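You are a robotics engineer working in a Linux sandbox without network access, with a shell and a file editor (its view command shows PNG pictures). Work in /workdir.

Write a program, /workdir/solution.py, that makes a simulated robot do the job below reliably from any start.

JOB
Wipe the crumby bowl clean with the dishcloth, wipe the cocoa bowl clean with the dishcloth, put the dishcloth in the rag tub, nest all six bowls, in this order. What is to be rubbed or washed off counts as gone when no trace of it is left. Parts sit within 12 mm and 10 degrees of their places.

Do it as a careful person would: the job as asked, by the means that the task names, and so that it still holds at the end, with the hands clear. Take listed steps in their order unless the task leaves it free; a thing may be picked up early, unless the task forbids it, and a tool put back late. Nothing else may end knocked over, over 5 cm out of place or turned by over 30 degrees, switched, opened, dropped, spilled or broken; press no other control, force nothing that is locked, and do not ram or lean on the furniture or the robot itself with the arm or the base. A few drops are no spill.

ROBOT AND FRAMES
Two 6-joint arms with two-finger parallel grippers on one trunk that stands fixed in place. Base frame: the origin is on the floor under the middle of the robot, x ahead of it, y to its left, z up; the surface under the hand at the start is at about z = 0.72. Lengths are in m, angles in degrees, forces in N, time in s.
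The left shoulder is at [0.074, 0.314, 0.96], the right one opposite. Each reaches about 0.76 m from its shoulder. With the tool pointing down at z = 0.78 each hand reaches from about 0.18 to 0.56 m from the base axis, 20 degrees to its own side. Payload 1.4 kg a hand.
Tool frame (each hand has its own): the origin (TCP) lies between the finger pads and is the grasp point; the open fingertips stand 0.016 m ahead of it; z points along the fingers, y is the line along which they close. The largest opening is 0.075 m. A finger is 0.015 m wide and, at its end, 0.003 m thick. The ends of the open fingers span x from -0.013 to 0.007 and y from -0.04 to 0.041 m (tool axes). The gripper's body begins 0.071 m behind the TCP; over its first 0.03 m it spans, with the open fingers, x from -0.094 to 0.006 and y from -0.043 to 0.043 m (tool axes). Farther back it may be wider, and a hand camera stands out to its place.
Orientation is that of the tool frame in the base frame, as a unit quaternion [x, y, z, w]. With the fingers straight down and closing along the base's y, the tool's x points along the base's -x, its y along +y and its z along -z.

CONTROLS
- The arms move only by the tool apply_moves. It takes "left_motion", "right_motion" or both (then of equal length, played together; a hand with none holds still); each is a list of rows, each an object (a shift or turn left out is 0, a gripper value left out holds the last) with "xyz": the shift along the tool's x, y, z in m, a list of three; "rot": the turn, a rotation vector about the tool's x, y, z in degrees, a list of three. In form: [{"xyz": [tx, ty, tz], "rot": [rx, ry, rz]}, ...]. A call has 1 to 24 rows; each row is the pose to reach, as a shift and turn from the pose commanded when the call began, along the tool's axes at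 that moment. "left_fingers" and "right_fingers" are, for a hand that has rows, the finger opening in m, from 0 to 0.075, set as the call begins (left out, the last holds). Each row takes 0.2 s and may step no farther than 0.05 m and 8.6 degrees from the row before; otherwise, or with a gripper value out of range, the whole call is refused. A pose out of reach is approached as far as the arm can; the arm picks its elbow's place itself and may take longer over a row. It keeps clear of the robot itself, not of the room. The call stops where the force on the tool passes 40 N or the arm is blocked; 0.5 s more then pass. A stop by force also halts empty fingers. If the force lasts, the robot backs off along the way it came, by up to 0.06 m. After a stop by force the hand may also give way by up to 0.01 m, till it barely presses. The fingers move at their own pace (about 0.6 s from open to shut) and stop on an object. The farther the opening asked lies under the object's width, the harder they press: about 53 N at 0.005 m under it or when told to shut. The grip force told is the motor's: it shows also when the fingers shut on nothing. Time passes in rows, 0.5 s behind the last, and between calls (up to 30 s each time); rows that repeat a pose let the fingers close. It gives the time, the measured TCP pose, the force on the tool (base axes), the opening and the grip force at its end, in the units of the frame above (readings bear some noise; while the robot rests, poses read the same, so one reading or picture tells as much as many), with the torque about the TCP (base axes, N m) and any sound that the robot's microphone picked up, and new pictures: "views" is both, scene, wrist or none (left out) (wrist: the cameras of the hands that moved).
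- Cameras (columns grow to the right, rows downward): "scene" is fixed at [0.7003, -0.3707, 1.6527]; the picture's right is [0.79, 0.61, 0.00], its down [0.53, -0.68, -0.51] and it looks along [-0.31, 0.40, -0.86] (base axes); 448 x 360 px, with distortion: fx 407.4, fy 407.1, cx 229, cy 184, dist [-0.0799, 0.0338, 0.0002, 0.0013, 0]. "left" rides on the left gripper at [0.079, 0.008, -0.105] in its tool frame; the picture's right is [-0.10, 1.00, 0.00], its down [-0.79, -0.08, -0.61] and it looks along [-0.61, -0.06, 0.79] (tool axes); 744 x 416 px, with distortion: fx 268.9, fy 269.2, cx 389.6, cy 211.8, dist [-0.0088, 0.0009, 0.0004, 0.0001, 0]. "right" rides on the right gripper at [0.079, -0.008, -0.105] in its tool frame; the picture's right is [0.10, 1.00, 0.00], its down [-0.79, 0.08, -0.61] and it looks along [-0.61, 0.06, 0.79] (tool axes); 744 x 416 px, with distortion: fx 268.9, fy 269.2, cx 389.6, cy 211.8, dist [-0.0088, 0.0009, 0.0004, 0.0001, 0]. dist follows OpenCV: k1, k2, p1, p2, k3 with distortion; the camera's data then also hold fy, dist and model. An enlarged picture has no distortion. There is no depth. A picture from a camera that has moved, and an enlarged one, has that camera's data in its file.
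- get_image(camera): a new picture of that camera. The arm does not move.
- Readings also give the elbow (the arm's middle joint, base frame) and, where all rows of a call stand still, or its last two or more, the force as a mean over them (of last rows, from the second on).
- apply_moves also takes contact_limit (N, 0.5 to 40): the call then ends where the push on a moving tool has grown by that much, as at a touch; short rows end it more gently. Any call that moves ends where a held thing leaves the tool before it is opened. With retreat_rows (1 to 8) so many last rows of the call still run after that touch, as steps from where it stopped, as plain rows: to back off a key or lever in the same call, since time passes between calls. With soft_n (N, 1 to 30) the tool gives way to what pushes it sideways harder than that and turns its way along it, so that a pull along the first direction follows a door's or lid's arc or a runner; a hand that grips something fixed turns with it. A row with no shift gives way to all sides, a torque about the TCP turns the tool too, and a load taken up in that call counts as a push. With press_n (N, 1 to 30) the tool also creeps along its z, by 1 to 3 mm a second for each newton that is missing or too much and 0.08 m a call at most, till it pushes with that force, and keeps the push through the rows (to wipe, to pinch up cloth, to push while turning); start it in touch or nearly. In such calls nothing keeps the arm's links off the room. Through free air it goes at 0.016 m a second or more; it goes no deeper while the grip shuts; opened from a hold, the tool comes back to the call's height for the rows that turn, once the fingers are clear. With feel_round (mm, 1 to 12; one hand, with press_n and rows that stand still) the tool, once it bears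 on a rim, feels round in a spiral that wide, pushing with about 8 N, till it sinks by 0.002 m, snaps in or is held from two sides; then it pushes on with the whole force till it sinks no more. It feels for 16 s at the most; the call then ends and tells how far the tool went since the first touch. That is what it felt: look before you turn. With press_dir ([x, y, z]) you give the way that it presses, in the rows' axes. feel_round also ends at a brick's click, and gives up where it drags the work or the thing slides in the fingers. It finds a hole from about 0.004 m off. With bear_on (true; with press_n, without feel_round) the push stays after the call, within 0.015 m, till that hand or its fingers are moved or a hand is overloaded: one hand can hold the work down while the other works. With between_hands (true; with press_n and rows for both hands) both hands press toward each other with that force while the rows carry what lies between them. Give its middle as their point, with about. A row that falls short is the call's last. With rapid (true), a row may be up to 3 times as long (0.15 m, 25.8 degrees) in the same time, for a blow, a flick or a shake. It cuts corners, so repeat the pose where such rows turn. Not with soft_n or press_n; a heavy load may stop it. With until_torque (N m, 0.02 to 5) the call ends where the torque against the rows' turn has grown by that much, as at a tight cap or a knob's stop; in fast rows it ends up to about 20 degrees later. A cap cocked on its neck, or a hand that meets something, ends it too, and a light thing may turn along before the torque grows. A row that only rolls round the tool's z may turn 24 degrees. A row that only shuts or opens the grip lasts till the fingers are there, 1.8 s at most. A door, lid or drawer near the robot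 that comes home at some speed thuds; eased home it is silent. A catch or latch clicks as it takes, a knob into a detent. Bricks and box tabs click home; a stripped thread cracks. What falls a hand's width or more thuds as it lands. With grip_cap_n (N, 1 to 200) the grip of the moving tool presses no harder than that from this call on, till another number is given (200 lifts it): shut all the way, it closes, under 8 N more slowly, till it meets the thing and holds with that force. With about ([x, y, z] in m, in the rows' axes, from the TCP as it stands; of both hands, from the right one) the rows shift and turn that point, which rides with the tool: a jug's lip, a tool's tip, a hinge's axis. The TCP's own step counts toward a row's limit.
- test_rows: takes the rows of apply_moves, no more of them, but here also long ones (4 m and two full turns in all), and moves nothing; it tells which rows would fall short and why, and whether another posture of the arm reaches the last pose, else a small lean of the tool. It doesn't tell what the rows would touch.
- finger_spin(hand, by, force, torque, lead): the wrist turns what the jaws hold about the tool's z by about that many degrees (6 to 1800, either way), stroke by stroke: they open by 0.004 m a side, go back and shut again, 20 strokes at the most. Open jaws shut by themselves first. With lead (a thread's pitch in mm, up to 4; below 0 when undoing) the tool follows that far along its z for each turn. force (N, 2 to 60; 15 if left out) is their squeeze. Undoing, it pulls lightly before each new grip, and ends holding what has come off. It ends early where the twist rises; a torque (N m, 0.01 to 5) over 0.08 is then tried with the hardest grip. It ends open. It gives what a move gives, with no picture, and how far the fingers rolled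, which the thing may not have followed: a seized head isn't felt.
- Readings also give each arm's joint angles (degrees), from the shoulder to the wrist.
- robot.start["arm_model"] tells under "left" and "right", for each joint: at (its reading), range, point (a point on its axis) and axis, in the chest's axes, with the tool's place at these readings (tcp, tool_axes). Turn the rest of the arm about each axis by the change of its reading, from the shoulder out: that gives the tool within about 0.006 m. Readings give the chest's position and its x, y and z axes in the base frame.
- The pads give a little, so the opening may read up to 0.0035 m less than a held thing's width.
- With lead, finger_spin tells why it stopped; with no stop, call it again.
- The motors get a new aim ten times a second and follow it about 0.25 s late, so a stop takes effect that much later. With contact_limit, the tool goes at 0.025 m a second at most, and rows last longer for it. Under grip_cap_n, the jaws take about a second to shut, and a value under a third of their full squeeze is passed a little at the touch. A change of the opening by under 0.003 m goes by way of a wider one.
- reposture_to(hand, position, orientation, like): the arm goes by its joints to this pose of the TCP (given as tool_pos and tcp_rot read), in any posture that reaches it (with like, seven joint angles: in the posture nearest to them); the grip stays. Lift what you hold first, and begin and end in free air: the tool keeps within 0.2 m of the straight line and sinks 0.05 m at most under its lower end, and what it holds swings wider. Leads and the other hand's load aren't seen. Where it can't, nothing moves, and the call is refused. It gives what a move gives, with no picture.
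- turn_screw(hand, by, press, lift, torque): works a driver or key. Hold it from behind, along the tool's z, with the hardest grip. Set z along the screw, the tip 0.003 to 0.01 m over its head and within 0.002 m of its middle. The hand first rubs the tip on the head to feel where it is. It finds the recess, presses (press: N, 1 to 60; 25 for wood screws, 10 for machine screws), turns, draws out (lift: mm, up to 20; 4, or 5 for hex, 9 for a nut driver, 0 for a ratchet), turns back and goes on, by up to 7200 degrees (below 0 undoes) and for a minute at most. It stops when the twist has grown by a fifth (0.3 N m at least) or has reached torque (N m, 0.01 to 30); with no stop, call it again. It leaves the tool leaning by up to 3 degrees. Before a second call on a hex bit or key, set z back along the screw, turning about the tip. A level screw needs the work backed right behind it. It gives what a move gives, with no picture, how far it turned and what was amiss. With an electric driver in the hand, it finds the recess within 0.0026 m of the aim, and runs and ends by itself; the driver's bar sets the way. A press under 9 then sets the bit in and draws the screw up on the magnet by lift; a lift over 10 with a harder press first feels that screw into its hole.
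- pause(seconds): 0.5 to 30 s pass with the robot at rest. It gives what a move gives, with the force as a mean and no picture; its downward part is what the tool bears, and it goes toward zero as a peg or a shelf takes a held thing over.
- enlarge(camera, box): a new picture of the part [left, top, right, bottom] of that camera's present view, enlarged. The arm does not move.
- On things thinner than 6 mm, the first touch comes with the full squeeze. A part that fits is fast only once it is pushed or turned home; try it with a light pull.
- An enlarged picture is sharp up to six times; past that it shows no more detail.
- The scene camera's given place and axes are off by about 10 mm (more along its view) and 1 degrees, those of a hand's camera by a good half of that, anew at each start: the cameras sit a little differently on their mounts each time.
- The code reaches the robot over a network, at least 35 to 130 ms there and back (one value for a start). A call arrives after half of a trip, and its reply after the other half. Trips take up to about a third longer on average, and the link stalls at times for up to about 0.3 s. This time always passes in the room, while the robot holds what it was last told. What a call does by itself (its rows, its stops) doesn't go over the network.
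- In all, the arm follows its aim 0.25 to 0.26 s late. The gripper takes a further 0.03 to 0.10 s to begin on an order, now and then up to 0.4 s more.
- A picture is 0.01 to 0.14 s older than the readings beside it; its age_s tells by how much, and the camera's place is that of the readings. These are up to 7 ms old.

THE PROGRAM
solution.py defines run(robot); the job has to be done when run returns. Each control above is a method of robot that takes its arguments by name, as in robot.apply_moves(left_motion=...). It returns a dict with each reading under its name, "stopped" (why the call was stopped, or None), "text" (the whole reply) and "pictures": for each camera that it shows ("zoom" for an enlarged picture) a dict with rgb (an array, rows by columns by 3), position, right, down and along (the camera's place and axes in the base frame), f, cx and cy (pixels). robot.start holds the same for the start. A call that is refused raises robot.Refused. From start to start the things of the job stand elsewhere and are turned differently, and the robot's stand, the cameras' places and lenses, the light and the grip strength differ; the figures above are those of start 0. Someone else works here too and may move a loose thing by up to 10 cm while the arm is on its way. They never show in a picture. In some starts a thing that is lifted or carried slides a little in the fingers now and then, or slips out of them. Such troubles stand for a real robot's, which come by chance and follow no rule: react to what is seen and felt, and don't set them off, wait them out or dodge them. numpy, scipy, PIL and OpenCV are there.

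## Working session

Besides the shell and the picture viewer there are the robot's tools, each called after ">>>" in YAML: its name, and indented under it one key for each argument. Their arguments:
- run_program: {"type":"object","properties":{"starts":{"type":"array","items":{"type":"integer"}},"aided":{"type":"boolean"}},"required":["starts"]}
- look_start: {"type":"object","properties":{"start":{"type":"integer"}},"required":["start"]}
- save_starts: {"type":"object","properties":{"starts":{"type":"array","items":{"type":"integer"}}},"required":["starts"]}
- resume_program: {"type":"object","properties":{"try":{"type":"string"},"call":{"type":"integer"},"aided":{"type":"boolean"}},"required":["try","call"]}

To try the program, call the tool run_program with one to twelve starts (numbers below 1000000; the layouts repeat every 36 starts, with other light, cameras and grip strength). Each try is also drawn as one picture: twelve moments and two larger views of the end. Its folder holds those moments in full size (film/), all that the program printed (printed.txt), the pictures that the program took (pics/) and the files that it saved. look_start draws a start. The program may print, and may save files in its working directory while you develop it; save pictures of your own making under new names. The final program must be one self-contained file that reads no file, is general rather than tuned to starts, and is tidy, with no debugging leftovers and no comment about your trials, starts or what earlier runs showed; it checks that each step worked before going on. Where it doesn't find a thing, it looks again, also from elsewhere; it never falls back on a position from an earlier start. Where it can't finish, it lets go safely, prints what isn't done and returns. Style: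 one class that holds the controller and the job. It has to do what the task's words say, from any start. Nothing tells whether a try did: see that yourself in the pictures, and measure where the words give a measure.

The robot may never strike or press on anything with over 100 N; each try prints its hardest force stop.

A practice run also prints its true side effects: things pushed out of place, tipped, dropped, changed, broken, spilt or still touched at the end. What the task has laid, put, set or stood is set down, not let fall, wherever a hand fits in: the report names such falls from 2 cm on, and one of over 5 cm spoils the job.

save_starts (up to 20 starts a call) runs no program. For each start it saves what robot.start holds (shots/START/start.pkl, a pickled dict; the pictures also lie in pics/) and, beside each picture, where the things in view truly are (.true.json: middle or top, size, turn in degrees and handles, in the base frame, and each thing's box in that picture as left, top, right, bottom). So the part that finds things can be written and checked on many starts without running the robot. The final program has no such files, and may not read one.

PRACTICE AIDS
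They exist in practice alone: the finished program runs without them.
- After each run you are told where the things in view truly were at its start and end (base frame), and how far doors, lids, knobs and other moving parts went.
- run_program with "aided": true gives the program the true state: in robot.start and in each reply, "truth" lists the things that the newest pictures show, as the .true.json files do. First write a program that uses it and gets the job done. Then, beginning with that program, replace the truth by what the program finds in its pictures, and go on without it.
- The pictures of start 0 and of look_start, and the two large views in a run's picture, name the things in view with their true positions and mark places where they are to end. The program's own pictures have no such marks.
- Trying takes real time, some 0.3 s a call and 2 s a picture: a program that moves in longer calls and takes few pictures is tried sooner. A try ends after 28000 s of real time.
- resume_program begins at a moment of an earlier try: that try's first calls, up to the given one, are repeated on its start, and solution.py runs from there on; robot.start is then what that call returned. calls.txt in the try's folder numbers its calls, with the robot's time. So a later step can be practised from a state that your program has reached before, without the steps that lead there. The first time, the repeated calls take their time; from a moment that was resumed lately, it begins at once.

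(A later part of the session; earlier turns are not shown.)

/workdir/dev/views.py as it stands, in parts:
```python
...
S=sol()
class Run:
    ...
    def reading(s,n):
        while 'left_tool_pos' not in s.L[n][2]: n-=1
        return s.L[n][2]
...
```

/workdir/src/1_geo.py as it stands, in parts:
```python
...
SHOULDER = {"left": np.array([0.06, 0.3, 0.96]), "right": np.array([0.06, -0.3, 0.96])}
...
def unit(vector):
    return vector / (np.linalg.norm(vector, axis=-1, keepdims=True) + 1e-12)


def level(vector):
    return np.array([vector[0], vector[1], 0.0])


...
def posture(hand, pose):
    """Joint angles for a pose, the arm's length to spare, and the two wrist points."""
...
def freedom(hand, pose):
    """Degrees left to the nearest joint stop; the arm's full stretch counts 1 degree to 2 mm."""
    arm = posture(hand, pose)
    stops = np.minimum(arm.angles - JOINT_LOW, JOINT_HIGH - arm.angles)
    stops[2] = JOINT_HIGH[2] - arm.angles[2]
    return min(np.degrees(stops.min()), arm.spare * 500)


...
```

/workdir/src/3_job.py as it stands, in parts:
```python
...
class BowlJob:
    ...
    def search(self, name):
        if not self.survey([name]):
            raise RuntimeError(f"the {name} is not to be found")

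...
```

```bash
cd /workdir && export OMP_NUM_THREADS=1; R="017_start73 017_start74 017_start79 017_start80 017_start81 017_start92 017_start99 017_start107"; for s in $R; do echo == $s; grep "nudge\|!!\|SOUND\|transfer.*False\|put_aside\|search\|rub.*False\|traces_in\|relocate\|cloth_in_tub\|sight .*None\|read_nest.*False" runs/$s/dbg.txt | cut -c1-170; done; python dev/t_push.py $R
```

```text
== 017_start73
21-21 t53 sight cocoa bowl -> None  E-2,-1.6,0.2
21-21 t53 sight large prep bowl -> None  E-2,-1.6,0.2
21-21 t53 sight medium prep bowl -> None  E-2,-1.6,0.2
23-23 t57 sight cocoa bowl -> None  E-3,-1.5,-0.2
25-25 t58 sight cocoa bowl -> None  E-3,-1.5,-0.2
40-43 t92 traces_in crumby bowl 0 -> ([], True) 
52-55 t114 traces_in cocoa bowl 0 -> ([], True) 
62-64 t127 cloth_in_tub right -> True 
64-70 t138 transfer cocoa bowl -> False 
95-95 t166 sight medium prep bowl -> None  E-3,-0.7,-0.2
95-95 t166 sight tiny prep bowl -> None  E-3,-0.7,-0.2
95-95 t166 sight rag tub -> None  E-3,-0.7,-0.2
122-122 t202 sight medium prep bowl -> None  E-1,-0.5,-0.6
122-122 t202 sight tiny prep bowl -> None  E-1,-0.5,-0.6
174-181 t281 nudge small prep bowl -> None TRUE [0.562, -0.034] [0, 3, -1]t0 [-4, 5, -1]t0 [-8, 4, -1]t0 [-11, 1, -1]t0
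183-191 t298 nudge small prep bowl -> None TRUE [0.562, -0.034] [0, 3, -1]t0 [-4, 5, -1]t0 [-6, 3, -1]t0 [-3, 0, -1]t0
193-193 t300 sight tiny prep bowl -> None  E3,-0.5,-0.3
193-193 t300 sight rag tub -> None  E3,-0.5,-0.3
220-220 t329 sight rag tub -> None  E3,0.2,-0.9
== 017_start74
21-21 t51 sight cocoa bowl -> None  E4,-1.0,3.7
21-21 t51 sight large prep bowl -> None  E4,-1.0,3.7
23-23 t55 sight cocoa bowl -> None  E7,-1.8,3.5
25-25 t57 sight cocoa bowl -> None  E7,-1.8,3.5
40-43 t89 traces_in crumby bowl 0 -> ([], True) 
52-55 t111 traces_in cocoa bowl 0 -> ([], True) 
63-63 t126 sight rag tub -> None  E1,0.1,3.5
65 !! ['right hand out of reach, approached as far as the arm can: row 1 (row 1: the arm is stretched; short by 0.0 m and 6.0 degrees)']
66-68 t135 cloth_in_tub right -> True 
92-92 t164 sight large prep bowl -> None  E2,0.5,3.7
92-92 t164 sight tiny prep bowl -> None  E2,0.5,3.7
121-128 t212 nudge large prep bowl -> None TRUE [0.552, -0.028] [2, 4, -1]t0 [1, 1, -1]t0
130-130 t214 sight tiny prep bowl -> None  E8,-1.3,3.8
160-160 t252 sight tiny prep bowl -> None  E8,1.1,4.4
187-187 t283 sight tiny prep bowl -> None  E10,-0.2,4.5
213-213 t316 sight rag tub -> None  E12,1.5,5.6
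== 017_start79
30-30 t75 sight cocoa bowl -> None  E-2,-1.7,1.4
30-30 t75 sight large prep bowl -> None  E-2,-1.7,1.4
30-30 t75 sight rag tub -> None  E-3,-1.5,0.8
49-49 t110 sight cocoa bowl -> None  E-3,-1.4,1.3
49-49 t110 sight medium prep bowl -> None  E-1,-1.5,1.3
49-49 t110 sight tiny prep bowl -> None  E-1,-1.5,1.3
67-67 t134 sight cocoa bowl -> None  E2,-1.6,0.7
67-67 t134 sight large prep bowl -> None  E2,-1.6,0.7
67-67 t134 sight medium prep bowl -> None  E2,-1.6,0.7
67-67 t134 sight tiny prep bowl -> None  E2,-1.6,0.7
83-83 t156 sight cocoa bowl -> None  E1,-1.0,0.7
83-83 t156 sight large prep bowl -> None  E1,-1.0,0.7
86-86 t161 sight rag tub -> None  E1,-1.0,1.8
88-88 t162 sight rag tub -> None  E-0,0.0,2.2
102-105 t195 traces_in crumby bowl 0 -> ([], True) 
115-118 t218 traces_in cocoa bowl 0 -> ([], True) 
125-127 t232 cloth_in_tub right -> True 
153-153 t267 sight large prep bowl -> None  E8,-1.7,1.5
180-186 t310 nudge large prep bowl -> None TRUE [0.437, 0.15] [3, 0, -1]t0 [3, 1, -1]t0
215-222 t355 nudge medium prep bowl -> None TRUE [0.437, 0.15] [3, 0, -1]t0 [4, 1, -1]t0 [2, 1, -1]t0
== 017_start80
22-22 t55 sight cocoa bowl -> None  E-1,0.3,0.4
22-22 t55 sight tiny prep bowl -> None  E-1,0.0,0.0
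39-39 t77 sight cocoa bowl -> None  E-1,0.1,-0.1
39-39 t77 sight large prep bowl -> None  E-1,0.1,-0.1
39-39 t77 sight medium prep bowl -> None  E-1,0.1,-0.1
39-39 t77 sight rag tub -> None  E-1,0.1,-0.1
58-58 t104 sight cocoa bowl -> None  E-2,1.5,0.3
58-58 t104 sight large prep bowl -> None  E-2,1.5,0.3
58-58 t104 sight medium prep bowl -> None  E-2,1.5,0.3
58-58 t104 sight tiny prep bowl -> None  E-2,1.5,0.3
58-58 t104 sight rag tub -> None  E-2,1.5,0.3
76-76 t129 sight cocoa bowl -> None  E-1,0.4,-0.4
76-76 t129 sight large prep bowl -> None  E-1,0.4,-0.4
79-79 t134 sight rag tub -> None  E1,0.0,1.9
81-81 t136 sight rag tub -> None  E1,0.2,2.2
96-99 t169 traces_in crumby bowl 0 -> ([], True) 
109-112 t192 traces_in cocoa bowl 0 -> ([], True) 
123-125 t215 cloth_in_tub right -> True 
125-131 t229 transfer cocoa bowl -> False 
157-165 t271 nudge cocoa bowl -> None TRUE [0.489, 0.102] [-4, -2, -1]t0
167-167 t274 sight large prep bowl -> None  E-0,0.0,0.9
195-195 t309 sight tiny prep bowl -> None  E-1,-0.2,-0.7
== 017_start81
13-13 t28 sight cocoa bowl -> None  E-6,-0.9,-4.2
13-13 t28 sight large prep bowl -> None  E-6,-0.9,-4.2
13-13 t28 sight medium prep bowl -> None  E-6,-0.9,-4.2
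15-15 t32 sight cocoa bowl -> None  E-8,-1.8,-4.9
17-17 t35 sight cocoa bowl -> None  E-8,-1.8,-4.9
17-17 t35 sight rag tub -> None  E-8,-1.8,-4.9
31-38 t77 traces_in crumby bowl 0 -> ([], True) 
48-51 t100 traces_in cocoa bowl 0 -> ([], True) 
58-60 t114 cloth_in_tub right -> True 
86-93 t160 nudge cocoa bowl -> None TRUE [0.565, -0.009] [0, 0, -1]t0
95-95 t162 sight large prep bowl -> None  E-3,-1.2,-4.0
95-95 t162 sight tiny prep bowl -> None  E-4,-1.4,-4.2
122-128 t204 nudge large prep bowl -> None TRUE [0.565, -0.009] [-3, 2, -1]t0 [1, 1, -1]t0
130-130 t206 sight medium prep bowl -> None  E3,0.5,1.0
130-130 t206 sight tiny prep bowl -> None  E3,0.5,1.0
130-136 t219 transfer medium prep bowl -> False 
189-189 t279 sight tiny prep bowl -> None  E4,-1.1,1.3
== 017_start92
31-31 t77 sight rag tub -> None  E-4,1.8,-2.9
33-33 t81 sight cocoa bowl -> None  E-4,1.8,-2.9
33-33 t81 sight rag tub -> None  E-4,1.8,-2.9
47-50 t113 traces_in crumby bowl 0 -> ([], True) 
59-65 t139 traces_in cocoa bowl 0 -> ([], True) 
72-74 t154 cloth_in_tub right -> True 
98-98 t180 sight large prep bowl -> None  E1,1.7,-5.0
98-98 t180 sight rag tub -> None  E-7,2.6,-3.8
125-125 t213 sight medium prep bowl -> None  E4,2.2,1.6
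125-125 t213 sight tiny prep bowl -> None  E4,2.2,1.6
125-125 t213 sight rag tub -> None  E4,2.2,1.6
152-152 t248 sight tiny prep bowl -> None  E3,3.1,1.9
180-180 t281 sight tiny prep bowl -> None  E3,1.8,1.8
206-206 t316 sight rag tub -> None  E-2,3.4,-2.9
== 017_start99
22-22 t56 sight cocoa bowl -> None  E-5,-1.2,1.1
22-22 t56 sight medium prep bowl -> None  E-2,-1.3,0.9
22-22 t56 sight tiny prep bowl -> None  E-2,-1.3,0.9
39-39 t79 sight cocoa bowl -> None  E-3,-1.0,0.6
39-39 t79 sight large prep bowl -> None  E-3,-1.0,0.6
39-39 t79 sight medium prep bowl -> None  E-3,-1.0,0.6
57-57 t106 sight cocoa bowl -> None  E-4,-1.9,1.8
57-57 t106 sight medium prep bowl -> None  E-1,-1.6,1.3
74-74 t127 sight cocoa bowl -> None  E-0,-0.7,0.8
74-74 t127 sight large prep bowl -> None  E-0,-0.7,0.8
74-74 t127 sight medium prep bowl -> None  E-0,-0.7,0.8
74-74 t127 sight tiny prep bowl -> None  E-0,-0.7,0.8
79-79 t135 sight rag tub -> None  E-5,0.8,-0.7
93-96 t167 traces_in crumby bowl 0 -> ([], True) 
106-109 t191 traces_in cocoa bowl 0 -> ([], True) 
116-118 t206 cloth_in_tub right -> True 
143-143 t236 sight large prep bowl -> None  E-1,0.5,-0.7
143-149 t247 transfer large prep bowl -> False 
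175-175 t278 sight medium prep bowl -> None  E-5,-1.9,0.2
228-228 t344 sight tiny prep bowl -> None  E-0,-1.3,1.6
== 017_start107
30-30 t75 sight large prep bowl -> None  E-6,1.6,-2.0
30-30 t75 sight tiny prep bowl -> None  E-9,1.0,-2.4
46-46 t98 sight cocoa bowl -> None  E-4,1.2,-1.6
64-64 t123 sight cocoa bowl -> None  E-5,1.1,-3.0
64-64 t123 sight medium prep bowl -> None  E-2,2.0,-3.5
64-64 t123 sight tiny prep bowl -> None  E-2,2.0,-3.5
67-67 t131 sight rag tub -> None  E-2,-1.0,0.4
69-69 t132 sight rag tub -> None  E-2,-0.6,0.3
85-85 t165 sight crumby bowl -> None  E1,-0.7,-0.3
83-89 t175 traces_in crumby bowl 0 -> ([], True) 
98-101 t197 traces_in cocoa bowl 0 -> ([], True) 
110-112 t217 cloth_in_tub right -> True 
139-139 t254 sight large prep bowl -> None  E4,-1.3,0.2
139-139 t254 sight rag tub -> None  E4,-1.5,0.3
164-164 t288 sight rag tub -> None  E-2,1.2,-2.4
189-196 t332 nudge medium prep bowl -> None TRUE [0.499, 0.085] [2, 3, -1]t0 [5, 1, -1]t0 [5, 1, -1]t0
198-198 t334 sight tiny prep bowl -> None  E-0,0.7,-3.1
226-226 t372 sight rag tub -> None  E-2,0.7,-1.5
251-251 t400 sight rag tub -> None  E-1,0.9,-1.4
prev: before rel after dv | new: rel after v | tilt rel, after, z
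cocoa bowl
[[ 0.   0.   0.   0.  -3.4 -3.8 -1.7  1.   0.   0. ]
 [ 0.   0.   0.   0.  -4.8 -4.2 -0.6  2.   0.   1. ]
 [ 0.   0.   0.   0.  -3.1 -4.3  2.5  0.   0.   0. ]
 [ 0.   0.   0.   0.  -3.7  4.3  1.1  2.   0.   1. ]
 [ 0.   0.   0.   0.  -5.6  6.   2.2  1.   0.   0. ]
 [ 0.   0.   0.   0.  -4.2 -4.2  0.1  1.   0.   0. ]
 [ 0.   0.   0.   0.  -5.8 -5.3 -2.1  1.   0.   1. ]
 [ 0.   0.   0.   0.  -6.1 -5.4 -0.6  0.   0.   0. ]]
 mean [ 0.   0.   0.   0.  -4.6 -2.1  0.1  1.   0.   0.4] 
 std  [0.  0.  0.  0.  1.1 4.3 1.6 0.7 0.  0.5] 
 max  [0.  0.  0.  0.  6.1 6.  2.5 2.  0.  1. ]
large prep bowl
[[-4.  -1.9  0.1 -1.9 -5.9 -4.9 -3.2  0.   0.  -1. ]
 [-2.7 -4.7 -1.7 -0.9 -8.8 -5.6 -4.5  2.   0.   1. ]
 [-3.8 -2.3 -2.3  1.3 -7.8 -7.   0.6  0.   0.   0. ]
 [ 3.8  2.8  2.8 -0.1 -2.3 -2.3  2.8  1.   0.   0. ]
 [ 0.   1.   5.  -3.  -2.  13.  -4.1  2.   2.   2. ]
 [ 2.9  3.   4.9  1.9 -2.   0.   0.   1.   0.   0. ]
 [ 1.   1.6  4.9  2.2 -2.8 -0.3 -2.2  2.   0.   1. ]
 [-3.3 -3.3 -0.2  0.7 -6.9 -5.1 -3.1  1.   0.   0. ]]
 mean [-0.8 -0.5  1.7  0.  -4.8 -1.5 -1.7  1.1  0.2  0.4] 
 std  [2.9 2.7 2.9 1.7 2.6 6.  2.4 0.8 0.7 0.9] 
 max  [ 4.   4.7  5.   3.   8.8 13.   4.5  2.   2.   2. ]
medium prep bowl
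[[-3.7 -2.7  4.5  0.9 -5.4  0.9  0.3  1.   0.   0. ]
 [-1.  -2.   2.  -1.1 -6.  -4.   0.1  1.   0.   0. ]
 [-2.7 -3.7 -3.7 -0.2 -7.2 -7.2 -4.6  0.   0.  -1. ]
 [-3.  -3.9 -3.9 -0.4 -7.6 -5.4 -0.1  2.   0.   1. ]
 [-0.6  0.3  1.3  0.6 -5.4 -4.4  0.7  0.   0.  -1. ]
 [ 0.   0.3  4.4 -0.8 -3.8 -0.7 -1.2  1.   0.   0. ]
 [-1.8 -1.6  1.3 -0.5 -5.1 -3.1  0.5  3.   0.   1. ]
 [-5.1 -4.5 -3.7 -0.3 -9.8 -9.  -4.5  0.   0.  -1. ]]
 mean [-2.2 -2.2  0.3 -0.2 -6.3 -4.1 -1.1  1.   0.  -0.1] 
 std  [1.6 1.7 3.3 0.6 1.7 3.  2.1 1.  0.  0.8] 
 max  [5.1 4.5 4.5 1.1 9.8 9.  4.6 3.  0.  1. ]
small prep bowl
[[ 0.8  2.4  9.4  0.1 -1.   5.9 -3.1  2.   0.   1. ]
 [-4.  -1.1  3.9 -2.5 -7.1 -1.1 -1.9  0.   0.  -1. ]
 [-1.9 -1.8  2.3 -1.6 -6.1 -2.  -0.2  1.   0.   0. ]
 [-2.4  3.3  3.3 -1.1  0.   0.   0.   0.   0.  -1. ]
 [-4.3  0.4  3.8 -4.5 -4.3 -0.2 -4.1  0.   0.  -1. ]
 [-1.   2.  10.  -0.4 -1.8  6.1  2.8  3.   0.   2. ]
 [-2.2  0.5  2.7 -1.4 -2.2 -0.9 -1.8  1.   0.   2. ]
 [-4.7 -3.9 -2.   1.6 -6.7 -4.8  3.   0.   0.  -1. ]]
 mean [-2.5  0.2  4.2 -1.2 -3.7  0.4 -0.7  0.9  0.   0.1] 
 std  [1.7 2.3 3.6 1.7 2.6 3.5 2.4 1.1 0.  1.3] 
 max  [ 4.7  3.9 10.   4.5  7.1  6.1  4.1  3.   0.   2. ]
tiny prep bowl
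[[ 2.4  1.   4.6 -0.4 -2.2  0.6  0.8  0.   0.  -1. ]
 [-1.2 -1.2  2.7 -1.4 -1.7  1.2  1.9  1.   0.   0. ]
 [-1.9 -3.2  7.  -1.4 -8.2  1.9 -0.5  2.   0.   0. ]
 [ 0.   5.4  6.4  2.1  1.1  2.1  0.7  0.   0.  -1. ]
 [-3.8 -3.  -2.2  1.2 -6.6 -5.2  3.7  1.   0.   0. ]
 [ 3.1  3.1  6.1  0.1 -0.9  1.1 -4.   1.   0.   0. ]
 [ 1.6  2.2  9.7  3.8 -3.6  3.9  3.3  1.   0.   0. ]
 [-5.6 -2.7  0.1 -1.1 -7.7 -4.9 -1.   3.   0.   2. ]]
 mean [-0.7  0.2  4.3  0.4 -3.7  0.1  0.6  1.1  0.   0. ] 
 std  [2.9 3.  3.7 1.7 3.2 3.1 2.3 0.9 0.  0.9] 
 max  [5.6 5.4 9.7 3.8 8.2 5.2 4.  3.  0.  2. ]
```

```bash
cd /workdir && export OMP_NUM_THREADS=1 && cat > dev/t_drag.py <<'E'
"""withdrawal: drag of the placed bowl against hand readings"""
import sys,re; sys.path.insert(0,'dev')
from views import *
rows=[]
for run in sys.argv[1:]:
    R=Run(run)
    def offs(line): return [(np.array(eval(a)),int(t)) for a,t in re.findall(r'(\[[-\d, ]+\])t(\d+)',line)]
    rel=None; mv=None
    for line in R.dbg:
        if ' move ' in line: mv=line
        if 'TRUE' not in line: continue
        o=offs(line)
        if ' let_go ' in line: rel=(o,line); continue
        if ' set_down ' in line and rel and o and len(rel[0])==len(o):
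            n=int(rel[1].split()[0].split('-')[1]); h=line.split()[3]; r=R.reading(n); r0=R.reading(n-1)
            c=np.array(eval(re.search(r'TRUE (\[.*?\])',line)[1])); u=np.array(r[h+'_tool_pos'][:2])-c; u/=np.linalg.norm(u)
            out=np.array(r[h+'_tool_pos'][:2])-S.SHOULDER[h][:2]; d=np.linalg.norm(out); out/=d
            err=np.array(eval(re.search(r'err(\[.*?\])',mv)[1]))
            jump=(np.array(r[h+'_tool_pos'])-r0[h+'_tool_pos'])*1000
            P=(np.array(r[h+'_tool_pos']),Rot.from_quat(r[h+'_tcp_rot']).as_matrix())
            rows.append([int(run.split('start')[1]),len(o),(o[-1][0]-rel[0][-1][0])[:2]@u,err[:2]@u,err[2],jump[:2]@u,jump[2],d*1000,np.degrees(np.arctan2(out[0]*u[1]-out[1]*u[0],out@u)),S.freedom(h,P),np.degrees(np.arccos(-P[1][2,2])),*np.degrees(S.posture(h,P).angles)])
np.set_printoptions(precision=0,suppress=True,linewidth=170,threshold=100000)
rows=np.array(rows); print('run k drag | err u,z | jump u,z | dist az free lean | joints'); print(rows[np.argsort(-rows[:,2])])
E
python dev/t_drag.py $(ls runs | grep "^01[67]_")
```

```text
run k drag | err u,z | jump u,z | dist az free lean | joints
[[  81.    2.   15.   -2.   -4.   -3.    3.  534. -144.   36.   30.  -44.   55.   75.   25.   17.   48.]
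 [  81.    1.   12.    1.   -0.   -7.    3.  504. -179.   32.   28.   23.   45.  100.    8.    6.   86.]
 [  79.    5.   10.    3.  -11.   -2.    1.  563.  141.   33.   32.   60.   57.   72.   22.  -15.  -63.]
 [  80.    1.    8.   -0.    1.   -4.    3.  517.  143.   43.   31.   57.   50.   85.   19.  -17.  -51.]
 [  92.    4.    8.   -1.   -4.   -2.    1.  498. -135.   48.   27.  -51.   51.   84.   23.   17.   41.]
 [  99.    5.    8.    5.   -7.   -1.   -1.  461.  154.   64.   26.  -16.   43.  101.   13.  -11.  -47.]
 [  73.    4.    7.    4.   -6.    1.    0.  559.  177.   28.   21.  -39.   59.   68.   32.    5.   82.]
 [  73.    3.    6.    1.   -4.   -5.    1.  552. -164.   28.   25.  -31.   53.   80.   22.    3.  -90.]
 [  74.    4.    6.   -0.   -4.   -3.    1.  560. -137.   30.   27.  -43.   57.   70.   27.    8.   63.]
 [  81.    4.    4.    0.   -6.   -0.    0.  550. -159.   23.   20.  -39.   61.   62.   38.    6.   66.]
 [  79.    4.    4.    4.   -2.   -4.    3.  367. -160.   25.   28.  -19.   23.  140.  -11.    4.  -92.]
 [  53.    4.    4.    2.   -5.   -2.    1.  506. -147.   27.   25.  -55.   59.   67.   41.   21.   38.]
 [  67.    5.    3.   -2.   -4.   -2.    3.  432.  100.   29.   30.  -21.   59.   69.   54.  -30.    9.]
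 [  92.    3.    3.    1.   -5.   -4.    3.  483. -154.   50.   29.  -50.   44.   99.   11.   13.   57.]
 [  74.    2.    3.   -1.    1.   -5.    4.  538. -145.   54.   35.  -45.   48.   90.    9.   12.   63.]
 [  51.    5.    3.   -1.   -8.   -0.    0.  413.  117.   37.   22.  -15.   54.   77.   51.  -22.  -16.]
 [  74.    5.    3.    1.   -3.    0.   -2.  566. -139.   27.   27.  -33.   53.   79.   21.    4.  -91.]
 [ 107.    5.    3.   -0.   -1.   -2.    0.  463.  154.   56.   25.  -14.   45.   98.   18.  -16.  -62.]
 [  73.    5.    3.   -2.   -3.   -0.    0.  534. -169.   29.   22.   33.   52.   83.   24.   -2.  -89.]
 [  53.    5.    3.   -1.   -4.   -2.    1.  445. -105.   31.   25.   16.   58.   71.   49.   25.    2.]
 [  46.    5.    3.    0.   -7.   -2.    3.  422.  114.   50.   28.  -21.   50.   87.   37.  -27.   -7.]
 [  99.    2.    3.   -0.   -6.   -3.    2.  431.  146.   59.   27.  -10.   41.  106.   13.  -19.  -43.]
 [  80.    3.    2.   -6.    5.   -3.    1.  423. -176.   45.   26.  -33.   33.  120.    2.    4.   73.]
 [  46.    3.    2.   -1.   -4.   -2.    1.  425. -101.   27.   26.  -52.   60.   67.   58.   26.   -8.]
 [  67.    2.    2.   -1.   -5.   -4.    3.  417.  103.   35.   35.  -14.   56.   75.   53.  -35.    2.]
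 [  59.    5.    2.   -2.   -5.   -1.    0.  422.  101.   30.   29.  -10.   59.   70.   56.  -29.    6.]
 [  92.    5.    2.    2.  -10.   -1.    1.  481. -120.   12.   17.   21.   69.   48.   62.   17.   22.]
 [  92.    2.    2.   -0.   -8.   -3.    3.  496.  123.   31.   30.  -21.   57.   71.   37.  -27.  -24.]
 [  74.    3.    2.   -0.   -4.   -4.    3.  548. -139.   40.   33.  -46.   54.   78.   20.   17.   63.]
 [  99.    3.    2.   -0.   -2.   -6.    3.  436. -160.   21.   29.  -25.   31.  124.   -3.    7.  -97.]
 [ 107.    4.    2.    0.   -1.   -3.    2.  448. -165.   22.   26.  -22.   35.  118.    2.    1.  -96.]
 [ 107.    2.    2.    2.   -3.   -4.    2.  423.  175.   38.   25.  -17.   33.  119.    3.   -8.  -80.]
 [  59.    3.    1.   -3.   -2.   -4.    1.  413. -108.   39.   26.  -42.   54.   78.   49.   25.    3.]
 [  81.    5.    1.    2.   -6.   -2.    1.  556. -154.   20.   20.   22.   63.   60.   39.    7.   68.]
 [  53.    3.    1.   -1.   -3.   -4.    2.  486.  161.   53.   27.  -33.   46.   98.   12.  -11.  -65.]
 [  99.    4.    1.   -3.   -2.   -1.    1.  456. -123.   42.   31.  -42.   53.   80.   37.   29.   19.]
 [  46.    4.    1.   -0.   -3.   -3.    1.  420. -114.   48.   27.  -52.   50.   85.   40.   27.    8.]
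 [  67.    3.    1.    0.   -1.   -3.    1.  395. -146.   49.   22.  -51.   37.  110.   18.   16.   41.]
 [  73.    2.    1.   -1.   -3.   -2.    2.  546. -144.   27.   30.  -46.   60.   67.   30.   19.   47.]
 [  80.    5.    1.   -0.   -1.   -0.   -0.  441. -145.   46.   16.  -36.   50.   83.   39.   14.   40.]
 [  46.    2.    1.   -3.   -3.   -2.    2.  411.  109.   44.   32.  -15.   52.   84.   44.  -32.    0.]
 [  53.    2.    1.   -3.   -1.   -4.    2.  440.  -99.   23.   30.   11.   61.   63.   59.   30.   -5.]
 [  81.    3.    1.   -1.    4.   -2.    1.  541. -164.   31.   27.  -31.   51.   85.   19.    9.  -87.]
 [ 107.    3.    1.    0.   -1.   -5.    2.  437.  172.   39.   25.  -17.   35.  116.    5.   -7.  -79.]
 [  51.    2.    1.   -4.   -8.   -3.    2.  415. -104.   32.   27.  -48.   57.   71.   56.   27.   -4.]
 [  79.    2.    1.   -2.    0.   -4.    2.  344.  158.   28.   29.   -5.   25.  137.   -6.  -17.  -52.]
 [ 107.    1.    1.   -4.    3.   -4.    3.  509.  149.   45.   31.   55.   49.   88.   17.  -17.  -53.]
 [  67.    4.    1.   -1.   -6.   -1.   -1.  433.  -96.   24.   24.  -50.   61.   63.   59.   23.   -5.]
 [  74.    1.    1.   -4.    4.   -4.    3.  485. -170.   52.   32.   20.   40.  106.    3.    9.   66.]
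 [  99.    1.    1.   -2.    4.   -5.    4.  513.  157.   18.   28.   42.   43.  101.    9.   -7.  100.]
 [  59.    4.    0.   -2.   -6.   -1.   -0.  429.  -91.   22.   26.  -39.   63.   61.   62.   26.  -10.]
 [  46.    1.    0.   -3.    7.    1.   -1.  416.  171.   36.   25.   39.   29.  123.    3.    0.   82.]
 [  92.    1.    0.   -2.    2.   -2.    1.  421. -163.   49.   24.   20.   36.  116.    6.   11.   67.]
 [  80.    2.    0.   -3.    2.   -3.    2.  405. -157.   20.   28.  -23.   28.  131.   -7.    1.  -98.]
 [  59.    2.    0.   -3.   -5.   -4.    2.  415.   99.   27.   29.   -6.   60.   67.   61.  -28.   10.]
 [  79.    3.    0.   -1.    4.   -2.    0.  354. -168.   27.   24.  -20.   22.  138.   -3.    8.  -91.]
 [  80.    4.    0.    0.   -6.   -1.   -1.  454. -109.   21.   18.  -38.   62.   60.   58.   18.    8.]
 [  51.    3.    0.   -0.    1.   -4.    1.  384.  153.   42.   23.  -16.   31.  123.    6.  -12.  -63.]
 [  53.    1.   -0.   -3.    2.   -1.    0.  414. -115.   43.   27.    9.   52.   82.   45.   27.   10.]
 [  67.    1.   -0.   -1.   -3.   -3.    3.  454. -109.   30.   31.   22.   58.   70.   48.   31.    8.]
 [  73.    1.   -0.   -4.   -4.   -4.    3.  505.  136.   37.   29.   44.   55.   76.   30.  -22.  -34.]
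 [  51.    4.   -0.   -3.   -3.    0.   -0.  410. -118.   32.   17.  -43.   55.   72.   56.   17.    2.]
 [  51.    1.   -1.   -5.    4.   -4.    2.  452. -176.   34.   23.   39.   38.  111.    8.    2.   84.]
 [  59.    1.   -1.   -2.   -1.   -5.    2.  503. -142.   39.   28.   32.   53.   78.   29.   21.   35.]
 [  79.    1.   -1.   -3.    5.   -1.    0.  509.  157.   38.   29.   62.   47.   91.   15.  -13.  -61.]]
```

```bash
cd /workdir && export OMP_NUM_THREADS=1 && cat > dev/t_tub.py <<'E'
"""cloth offset in the tub against the release pose"""
import sys,re; sys.path.insert(0,'dev')
from views import *
rows=[]
for run in sys.argv[1:]:
    R=Run(run)
    ln=[l for l in R.dbg if ' let_go ' in l and ' 0.028 ' in l]
    if not ln: continue
    n=int(ln[-1].split()[0].split('-')[0]); h=ln[-1].split()[3]; r=R.reading(n)
    P=(np.array(r[h+'_tool_pos']),Rot.from_quat(r[h+'_tcp_rot']).as_matrix()); tip=P[0]+.016*P[1][:,2]
    def at(n):
        T={}
        for _,_,r in R.L[:n+1]:
            for t in r.get('truth') or []:
                if 'cloth' in t['name']: T['c']=t
                if 'tub' in t['name']: T['t']=np.array(t.get('top') or t['centre'])
        return T
    a,b=at(n-2),at(n+5); out=S.unit(S.level(b['t']-S.SHOULDER[h])); side=np.cross(S.UP,out); f=lambda v:[v@out*1000,v@side*1000]
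    rows.append([int(run.split('start')[1]),np.degrees(np.arccos(-P[1][2,2])),(tip[2]-.72)*1000,*f(tip-a['t']),*f(np.array(b['c']['centre'])-b['t']),*f(b['t']-a['t']),(b['c']['centre'][2]-.72)*1000,np.degrees(np.arctan2(-P[1][:,0]@side,-P[1][:,0]@out)),*np.array(b['c']['size'])*1000])
np.set_printoptions(precision=0,suppress=True,linewidth=170)
rows=np.array(rows); print('run lean lift | tip out,side | cloth out,side | tub moved | z yaw size'); print(rows[np.argsort(rows[:,1])])
E
python dev/t_tub.py $(ls runs | grep "^01[367]_")
```

```text
Traceback (most recent call last):
  File "/workdir/dev/t_tub.py", line 19, in <module>
    rows.append([int(run.split('start')[1]),np.degrees(np.arccos(-P[1][2,2])),(tip[2]-.72)*1000,*f(tip-a['t']),*f(np.array(b['c']['centre'])-b['t']),*f(b['t']-a['t']),(b['c']['centre'][2]-.72)*1000,np.degrees(np.arctan2(-P[1][:,0]@side,-P[1][:,0]@out)),*np.array(b['c']['size'])*1000])
                                                                                                                                                                                                                                                                       ~~~~~~^^^^^^^^
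KeyError: 'size'
```

View /workdir/runs/017_start74/film.png

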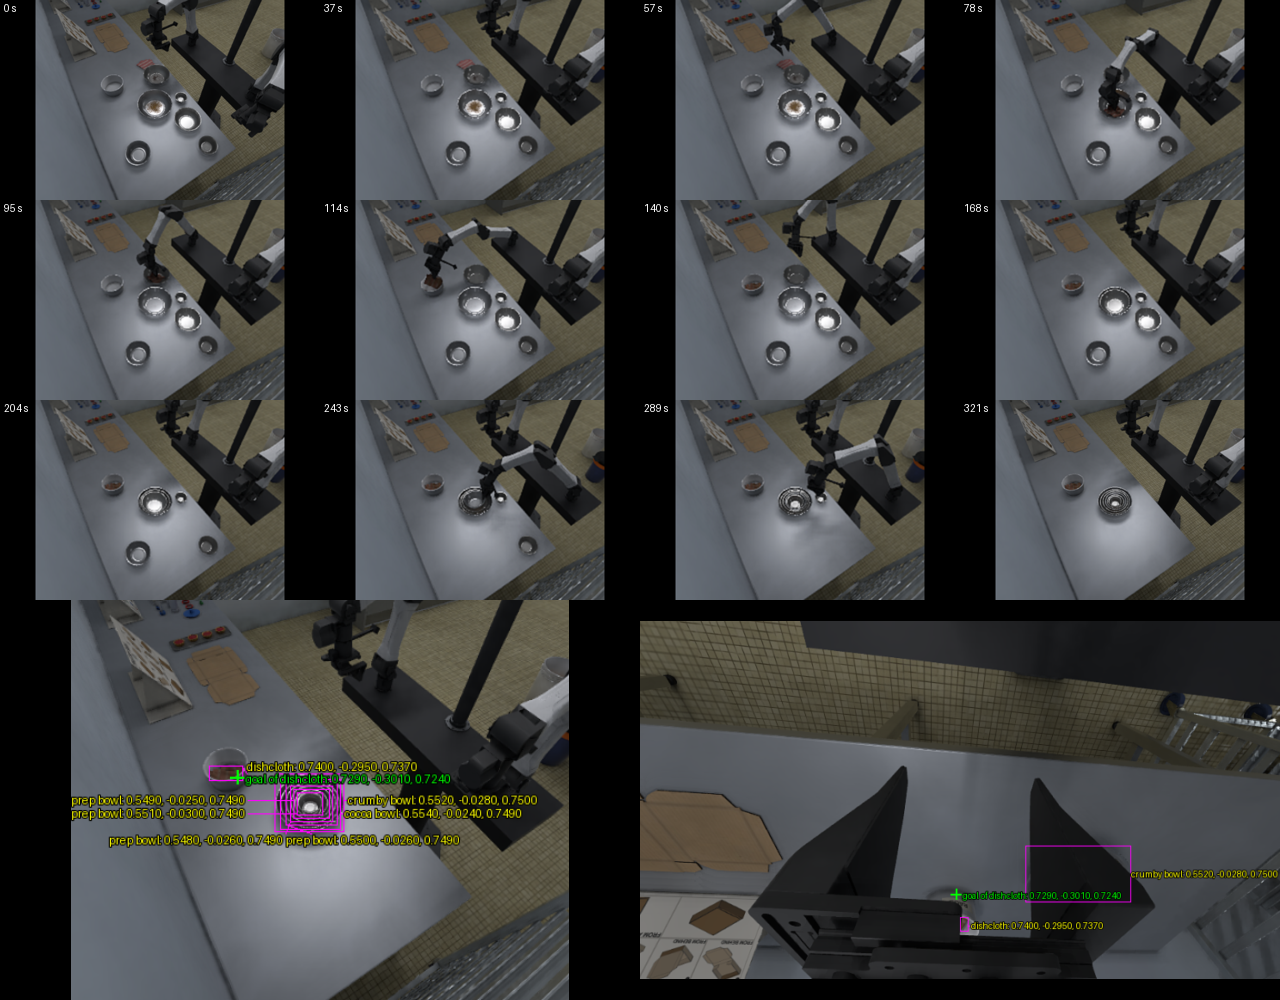

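```bash
cd /workdir && export OMP_NUM_THREADS=1 && sed -i "s/,\*np.array(b\['c'\]\['size'\])\*1000\]/]/" dev/t_tub.py && python dev/t_tub.py $(ls runs | grep "^01[367]_"); sed -n '/^5[5-9]-\|^6[0-8]-\|^65 /p' runs/017_start74/dbg.txt | cut -c1-200
```

```text
run lean lift | tip out,side | cloth out,side | tub moved | z yaw size
[[ 59.  10.  22.  -2.   3.  -2.   2.   0.   0.  17.   0.]
 [ 46.  10.  17.  -4.   4.  -4.   1.   0.   0.  16.   0.]
 [ 53.  10.  19.   0.   3.   2.   1.   0.   0.  17.   0.]
 [ 67.  10.  20.  -0.   1.   0.   0.   0.   0.  16.   0.]
 [ 15.  11.  19.   5.  -7.   8.  -2.   0.   0.  18.  -1.]
 [ 51.  11.  19.   4.  -2.   6.  -1.   0.   0.  17.  -0.]
 [ 92.  19.  21.   7.   3.   8.   4.   0.   0.  17.   1.]
 [ 29.  26.  23.  -2.  -0.   3.   1.   0.   0.  18.  -0.]
 [107.  26.  22.   2.   2.   2.  -1.   0.   0.  16.   0.]
 [ 24.  32.  22.   1.   4.   2.   0.   0.   0.  18.   0.]
 [ 73.  38.  55.   2.   1.   7.   5.  -0.  -1.  17. -90.]
 [ 99.  38.  43.   3.   6.   9.   2.  -0.  -1.  22. -78.]
 [ 81.  38.  29.   4.  -1.  10.  -6.  -3.   1.  20.  65.]
 [  2.  38.  58.   6.   2.  10.   7.  -3.  -2.  18. -90.]
 [ 79.  39.  57.   5.   7.  10.  -0.   0.   0.  22. -78.]
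 [ 80.  44.  39.   4.   5.  11.  -2.   0.   0.  19.   0.]
 [ 74.  49.  50.  24.   2.  11.   6.  -7.  -6.  17. -40.]]
55-56 t114 move right -> True err[6.5, 1.0, 3.0] z0.8695 w0.0033 
57-57 t114 sight rag tub -> fit[780.1, -277.5, 802.1] tilt[3.1, 10.2] s0.49 v0.59 err[44.1, 17.5, 8.6] E1,0.1,3.5
57-58 t118 move right -> True err[-3.3, -0.1, -1.0] z0.8655 w0.0032 
59-59 t118 sight rag tub -> fit[740.5, -291.2, 811.5] tilt[0.1, 3.9] s0.80 v0.46 err[4.5, 3.8, 18.0] E1,0.1,3.5
59-60 t122 move right -> True err[-0.1, -1.2, -2.4] z0.8641 w0.0032 
61-61 t122 sight rag tub -> fit[742.6, -292.8, 810.5] tilt[0.3, 3.0] s0.88 v0.76 err[6.6, 2.2, 17.0] E1,0.1,3.5
61-62 t126 move right -> True err[-1.0, -0.0, 0.8] z0.8673 w0.003 
63-63 t126 sight rag tub -> None  E1,0.1,3.5
63-64 t129 move right -> True err[16.6, -0.3, 29.0] z0.781 w0.003 
65 !! ['right hand out of reach, approached as far as the arm can: row 1 (row 1: the arm is stretched; short by 0.0 m and 6.0 degrees)']
64-65 t131 let_go right 0.028 -> None TRUE [0.553, -0.028] 
65-66 t132 move right -> True err[-11.5, -0.2, -19.1] z0.8474 w0.028 
66-67 t135 move right -> True err[-0.6, 1.2, 2.5] z0.9027 w0.0744 
68-68 t135 sight rag tub -> fit[727.3, -297.1, 812.5] tilt[-0.0, 3.2] s0.84 v0.86 err[-1.7, 3.9, 19.0] E1,0.1,3.5
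66-68 t135 cloth_in_tub right -> True 
55-68 t135 stow_cloth -> True 
68-68 t135 plan_grip large prep bowl -> (left, 3.403, -1, 0.506) 
68-68 t135 plan_grip tiny prep bowl -> (left, 2.618, 1, 0.332) 
68-68 t135 plan_grip large prep bowl -> (left, 3.403, -1, 0.506) 
68-68 t135 plan_grip tiny prep bowl -> (left, 2.618, 1, 0.332) 
68-68 t135 make_room -> None 
68-68 t135 plan_grip cocoa bowl -> (right, 3.927, -1, 0.506) 
68-69 t140 move right -> True err[-4.8, -2.0, -0.9] z0.8616 w0.0372 
68-76 t145 pick_bowl cocoa bowl -> right 
68-90 t162 transfer cocoa bowl -> True 
```

```bash
cd /workdir && for r in $(ls runs | grep "^01[367]_"); do echo -n "$r: "; awk '/ wipe cocoa/{on=1} / stow_cloth/{on=0} on && /sight rag tub/ {print}' runs/$r/dbg.txt | sed 's/.*tilt/tilt/; s/.*None.*/None/' | tr '\n' '|' | cut -c1-330; echo; grep -B1 " let_go .* 0.028" runs/$r/dbg.txt | grep move | cut -c1-100; done
```

```text
013_start15: tilt[2.4, -3.5] s1.04 v0.70 err[0.0, -5.5, 2.7] E-1,3.2,-2.1|tilt[2.4, -3.9] s1.06 v0.64 err[0.5, -5.1, 1.9] E-1,3.2,-2.1|tilt[2.1, -4.4] s0.89 v1.00 err[-0.8, -7.8, 3.1] E-1,3.2,-2.1|

51-52 t107 move right -> True err[6.2, -0.1, -0.6] z0.7545 w0.005 
013_start2: tilt[1.6, 10.6] s0.61 v0.49 err[47.6, 14.8, 1.6] E-0,0.8,4.1|tilt[0.5, 2.8] s0.66 v0.47 err[11.4, 3.4, 17.8] E-0,0.8,4.1|tilt[1.0, 3.1] s0.77 v0.56 err[7.8, -1.6, 12.7] E-0,0.8,4.1|tilt[1.0, 4.0] s0.72 v0.58 err[4.5, 1.8, 19.3] E-0,0.8,4.1|tilt[1.1, -0.8] s0.78 v0.86 err[-14.6, 4.3, -7.9] E-0,0.8,4.1|

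78-79 t164 move right -> True err[1.3, 0.1, 2.2] z0.7904 w0.0046 
013_start20: 
013_start24: tilt[0.5, 1.5] s0.95 v0.62 err[-3.3, 1.8, 5.9] E-0,2.0,2.0|tilt[0.7, 0.5] s0.93 v0.80 err[-1.3, 1.9, 6.7] E-0,2.0,2.0|tilt[1.0, 1.2] s0.93 v0.97 err[-0.6, -5.4, 10.5] E-0,2.0,2.0|

95-96 t183 move right -> True err[1.2, 2.4, 2.3] z0.7555 w0.004 
013_start29: tilt[1.5, 1.7] s1.06 v0.62 err[-1.1, 0.3, 6.9] E1,1.0,0.7|tilt[1.7, 0.9] s0.99 v0.72 err[-0.9, -0.7, 6.3] E1,1.0,0.7|tilt[0.6, 1.8] s0.99 v0.90 err[0.3, 0.7, 10.5] E1,1.0,0.7|

56-57 t138 move right -> True err[-1.2, 0.6, 1.9] z0.7574 w0.0046 
016_start46: tilt[2.4, 0.7] s1.02 v0.73 err[-1.4, 2.8, 4.5] E-1,2.0,1.7|tilt[2.0, 0.6] s1.05 v0.78 err[-1.8, 2.9, 4.3] E-1,2.0,1.7|tilt[2.3, 0.2] s0.96 v0.91 err[-3.1, 1.4, 7.2] E-1,2.0,1.7|

48-49 t95 move right -> True err[-3.1, -0.0, -1.6] z0.7529 w0.0054 
016_start51: tilt[2.9, -3.5] s1.00 v0.79 err[-0.7, -4.2, 3.1] E-1,3.3,-2.1|tilt[2.8, -3.4] s1.03 v0.74 err[-1.4, -2.5, 2.6] E-1,3.3,-2.1|tilt[2.7, -4.1] s0.90 v0.94 err[-1.9, -7.5, 4.0] E-1,3.3,-2.1|

51-52 t97 move right -> True err[5.5, 1.7, 0.1] z0.7545 w0.0049 
016_start53: tilt[1.1, -3.6] s1.10 v0.67 err[-1.0, 3.0, 3.1] E-1,0.2,-3.5|tilt[0.8, -3.7] s1.06 v0.71 err[-0.6, 2.8, 3.0] E-1,0.2,-3.5|tilt[0.5, -3.4] s1.02 v0.86 err[-2.6, 3.2, 6.5] E-1,0.2,-3.5|

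48-49 t95 move right -> True err[1.2, 0.1, 0.2] z0.7549 w0.0046 
016_start59: tilt[1.6, 2.0] s0.97 v0.84 err[-1.8, 2.6, 6.3] E2,-0.6,1.7|tilt[1.5, 2.2] s0.94 v0.84 err[-2.3, 1.2, 5.6] E2,-0.6,1.7|tilt[2.0, 1.6] s0.82 v0.91 err[-2.4, 6.0, 8.3] E2,-0.6,1.7|

48-49 t102 move right -> True err[-0.2, 1.7, -0.2] z0.7576 w0.0053 
016_start67: tilt[-1.6, -1.9] s0.98 v0.84 err[-1.4, 0.1, 4.2] E0,-1.8,-2.2|tilt[-1.7, -1.8] s0.99 v0.84 err[-2.1, -0.3, 3.2] E0,-1.8,-2.2|tilt[-1.3, -2.4] s0.99 v0.94 err[-2.6, -1.8, 6.5] E0,-1.8,-2.2|

62-63 t124 move right -> True err[2.0, 1.0, -0.9] z0.7553 w0.005 
017_start107: tilt[-0.0, 0.4] s1.10 v0.47 err[0.0, 1.0, 5.8] E1,-0.4,-0.3|tilt[0.1, 0.7] s1.04 v0.61 err[-0.8, 0.6, 5.6] E1,-0.4,-0.3|tilt[0.0, 0.1] s0.95 v0.65 err[-0.6, 1.1, 6.2] E1,-0.4,-0.3|tilt[-0.8, -0.3] s0.91 v0.90 err[-0.3, 4.8, 10.0] E1,-0.4,-0.3|

107-108 t211 move right -> True err[1.8, 1.2, 1.0] z0.7567 w0.0044 
017_start73: tilt[-1.2, -0.1] s0.85 v0.62 err[0.5, 2.8, 5.9] E-1,-0.5,0.2|tilt[-0.9, -0.2] s0.83 v0.64 err[1.5, 3.1, 5.9] E-1,-0.5,0.2|tilt[-1.0, -0.4] s0.91 v0.89 err[-0.7, 3.5, 8.3] E-1,-0.5,0.2|

59-60 t123 move right -> True err[0.0, -1.9, -0.2] z0.7879 w0.005 
017_start74: tilt[3.1, 10.2] s0.49 v0.59 err[44.1, 17.5, 8.6] E1,0.1,3.5|tilt[0.1, 3.9] s0.80 v0.46 err[4.5, 3.8, 18.0] E1,0.1,3.5|tilt[0.3, 3.0] s0.88 v0.76 err[6.6, 2.2, 17.0] E1,0.1,3.5|None|tilt[-0.0, 3.2] s0.84 v0.86 err[-1.7, 3.9, 19.0] E1,0.1,3.5|

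017_start79: tilt[-0.1, 2.1] s0.79 v0.76 err[3.2, 4.7, 18.0] E3,-0.6,1.3|tilt[0.0, 1.4] s0.87 v0.67 err[-2.1, 5.8, 11.3] E3,-0.6,1.3|tilt[0.0, 1.6] s0.91 v0.88 err[-3.4, 6.3, 14.9] E3,-0.6,1.3|

122-123 t227 move right -> True err[4.1, 2.5, 8.9] z0.789 w0.0043 
017_start80: tilt[0.1, 2.7] s0.55 v0.44 err[61.0, -7.1, 17.5] E5,-1.6,2.1|tilt[-4.5, 2.7] s0.66 v0.59 err[2.8, -2.0, 14.5] E5,-1.6,2.1|tilt[-0.7, 2.3] s0.84 v0.78 err[-1.1, 3.8, 14.9] E5,-1.6,2.1|tilt[-0.7, 2.1] s0.85 v0.76 err[-1.9, 3.7, 14.2] E5,-1.6,2.1|tilt[-0.8, 2.3] s0.87 v0.91 err[-1.4, 4.8, 18.1] E5,-1.6,2.1|

120-121 t209 move right -> True err[5.4, 1.6, 1.7] z0.7706 w0.0039 
017_start81: tilt[-1.1, -5.8] s1.06 v0.49 err[-3.1, -3.7, -19.2] E-7,-1.0,-3.5|tilt[-1.1, -4.4] s1.06 v0.57 err[3.8, -2.7, -8.9] E-7,-1.0,-3.5|tilt[-1.8, -4.2] s0.98 v0.91 err[4.1, -7.4, -8.4] E-7,-1.0,-3.5|

55-56 t109 move right -> True err[0.6, 1.5, 3.1] z0.7612 w0.0045 
017_start92: tilt[1.7, -4.0] s1.02 v0.67 err[-1.2, 3.1, -0.7] E-3,3.0,-3.3|tilt[1.9, -4.5] s0.97 v0.82 err[-0.9, 1.4, -0.4] E-3,3.0,-3.3|tilt[2.0, -4.5] s0.87 v0.94 err[-2.3, -1.3, 3.4] E-3,3.0,-3.3|

69-70 t150 move right -> True err[7.8, 2.5, 3.4] z0.7559 w0.0044 
017_start99: tilt[0.5, -1.1] s0.89 v0.67 err[1.4, 2.1, 1.2] E-2,0.8,-0.8|tilt[0.4, -1.4] s0.90 v0.70 err[1.1, 5.4, 1.3] E-2,0.8,-0.8|tilt[0.6, -1.3] s0.96 v0.89 err[0.4, 4.7, 4.3] E-2,0.8,-0.8|

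113-114 t200 move right -> True err[1.4, 0.9, 0.9] z0.7756 w0.0047 
```

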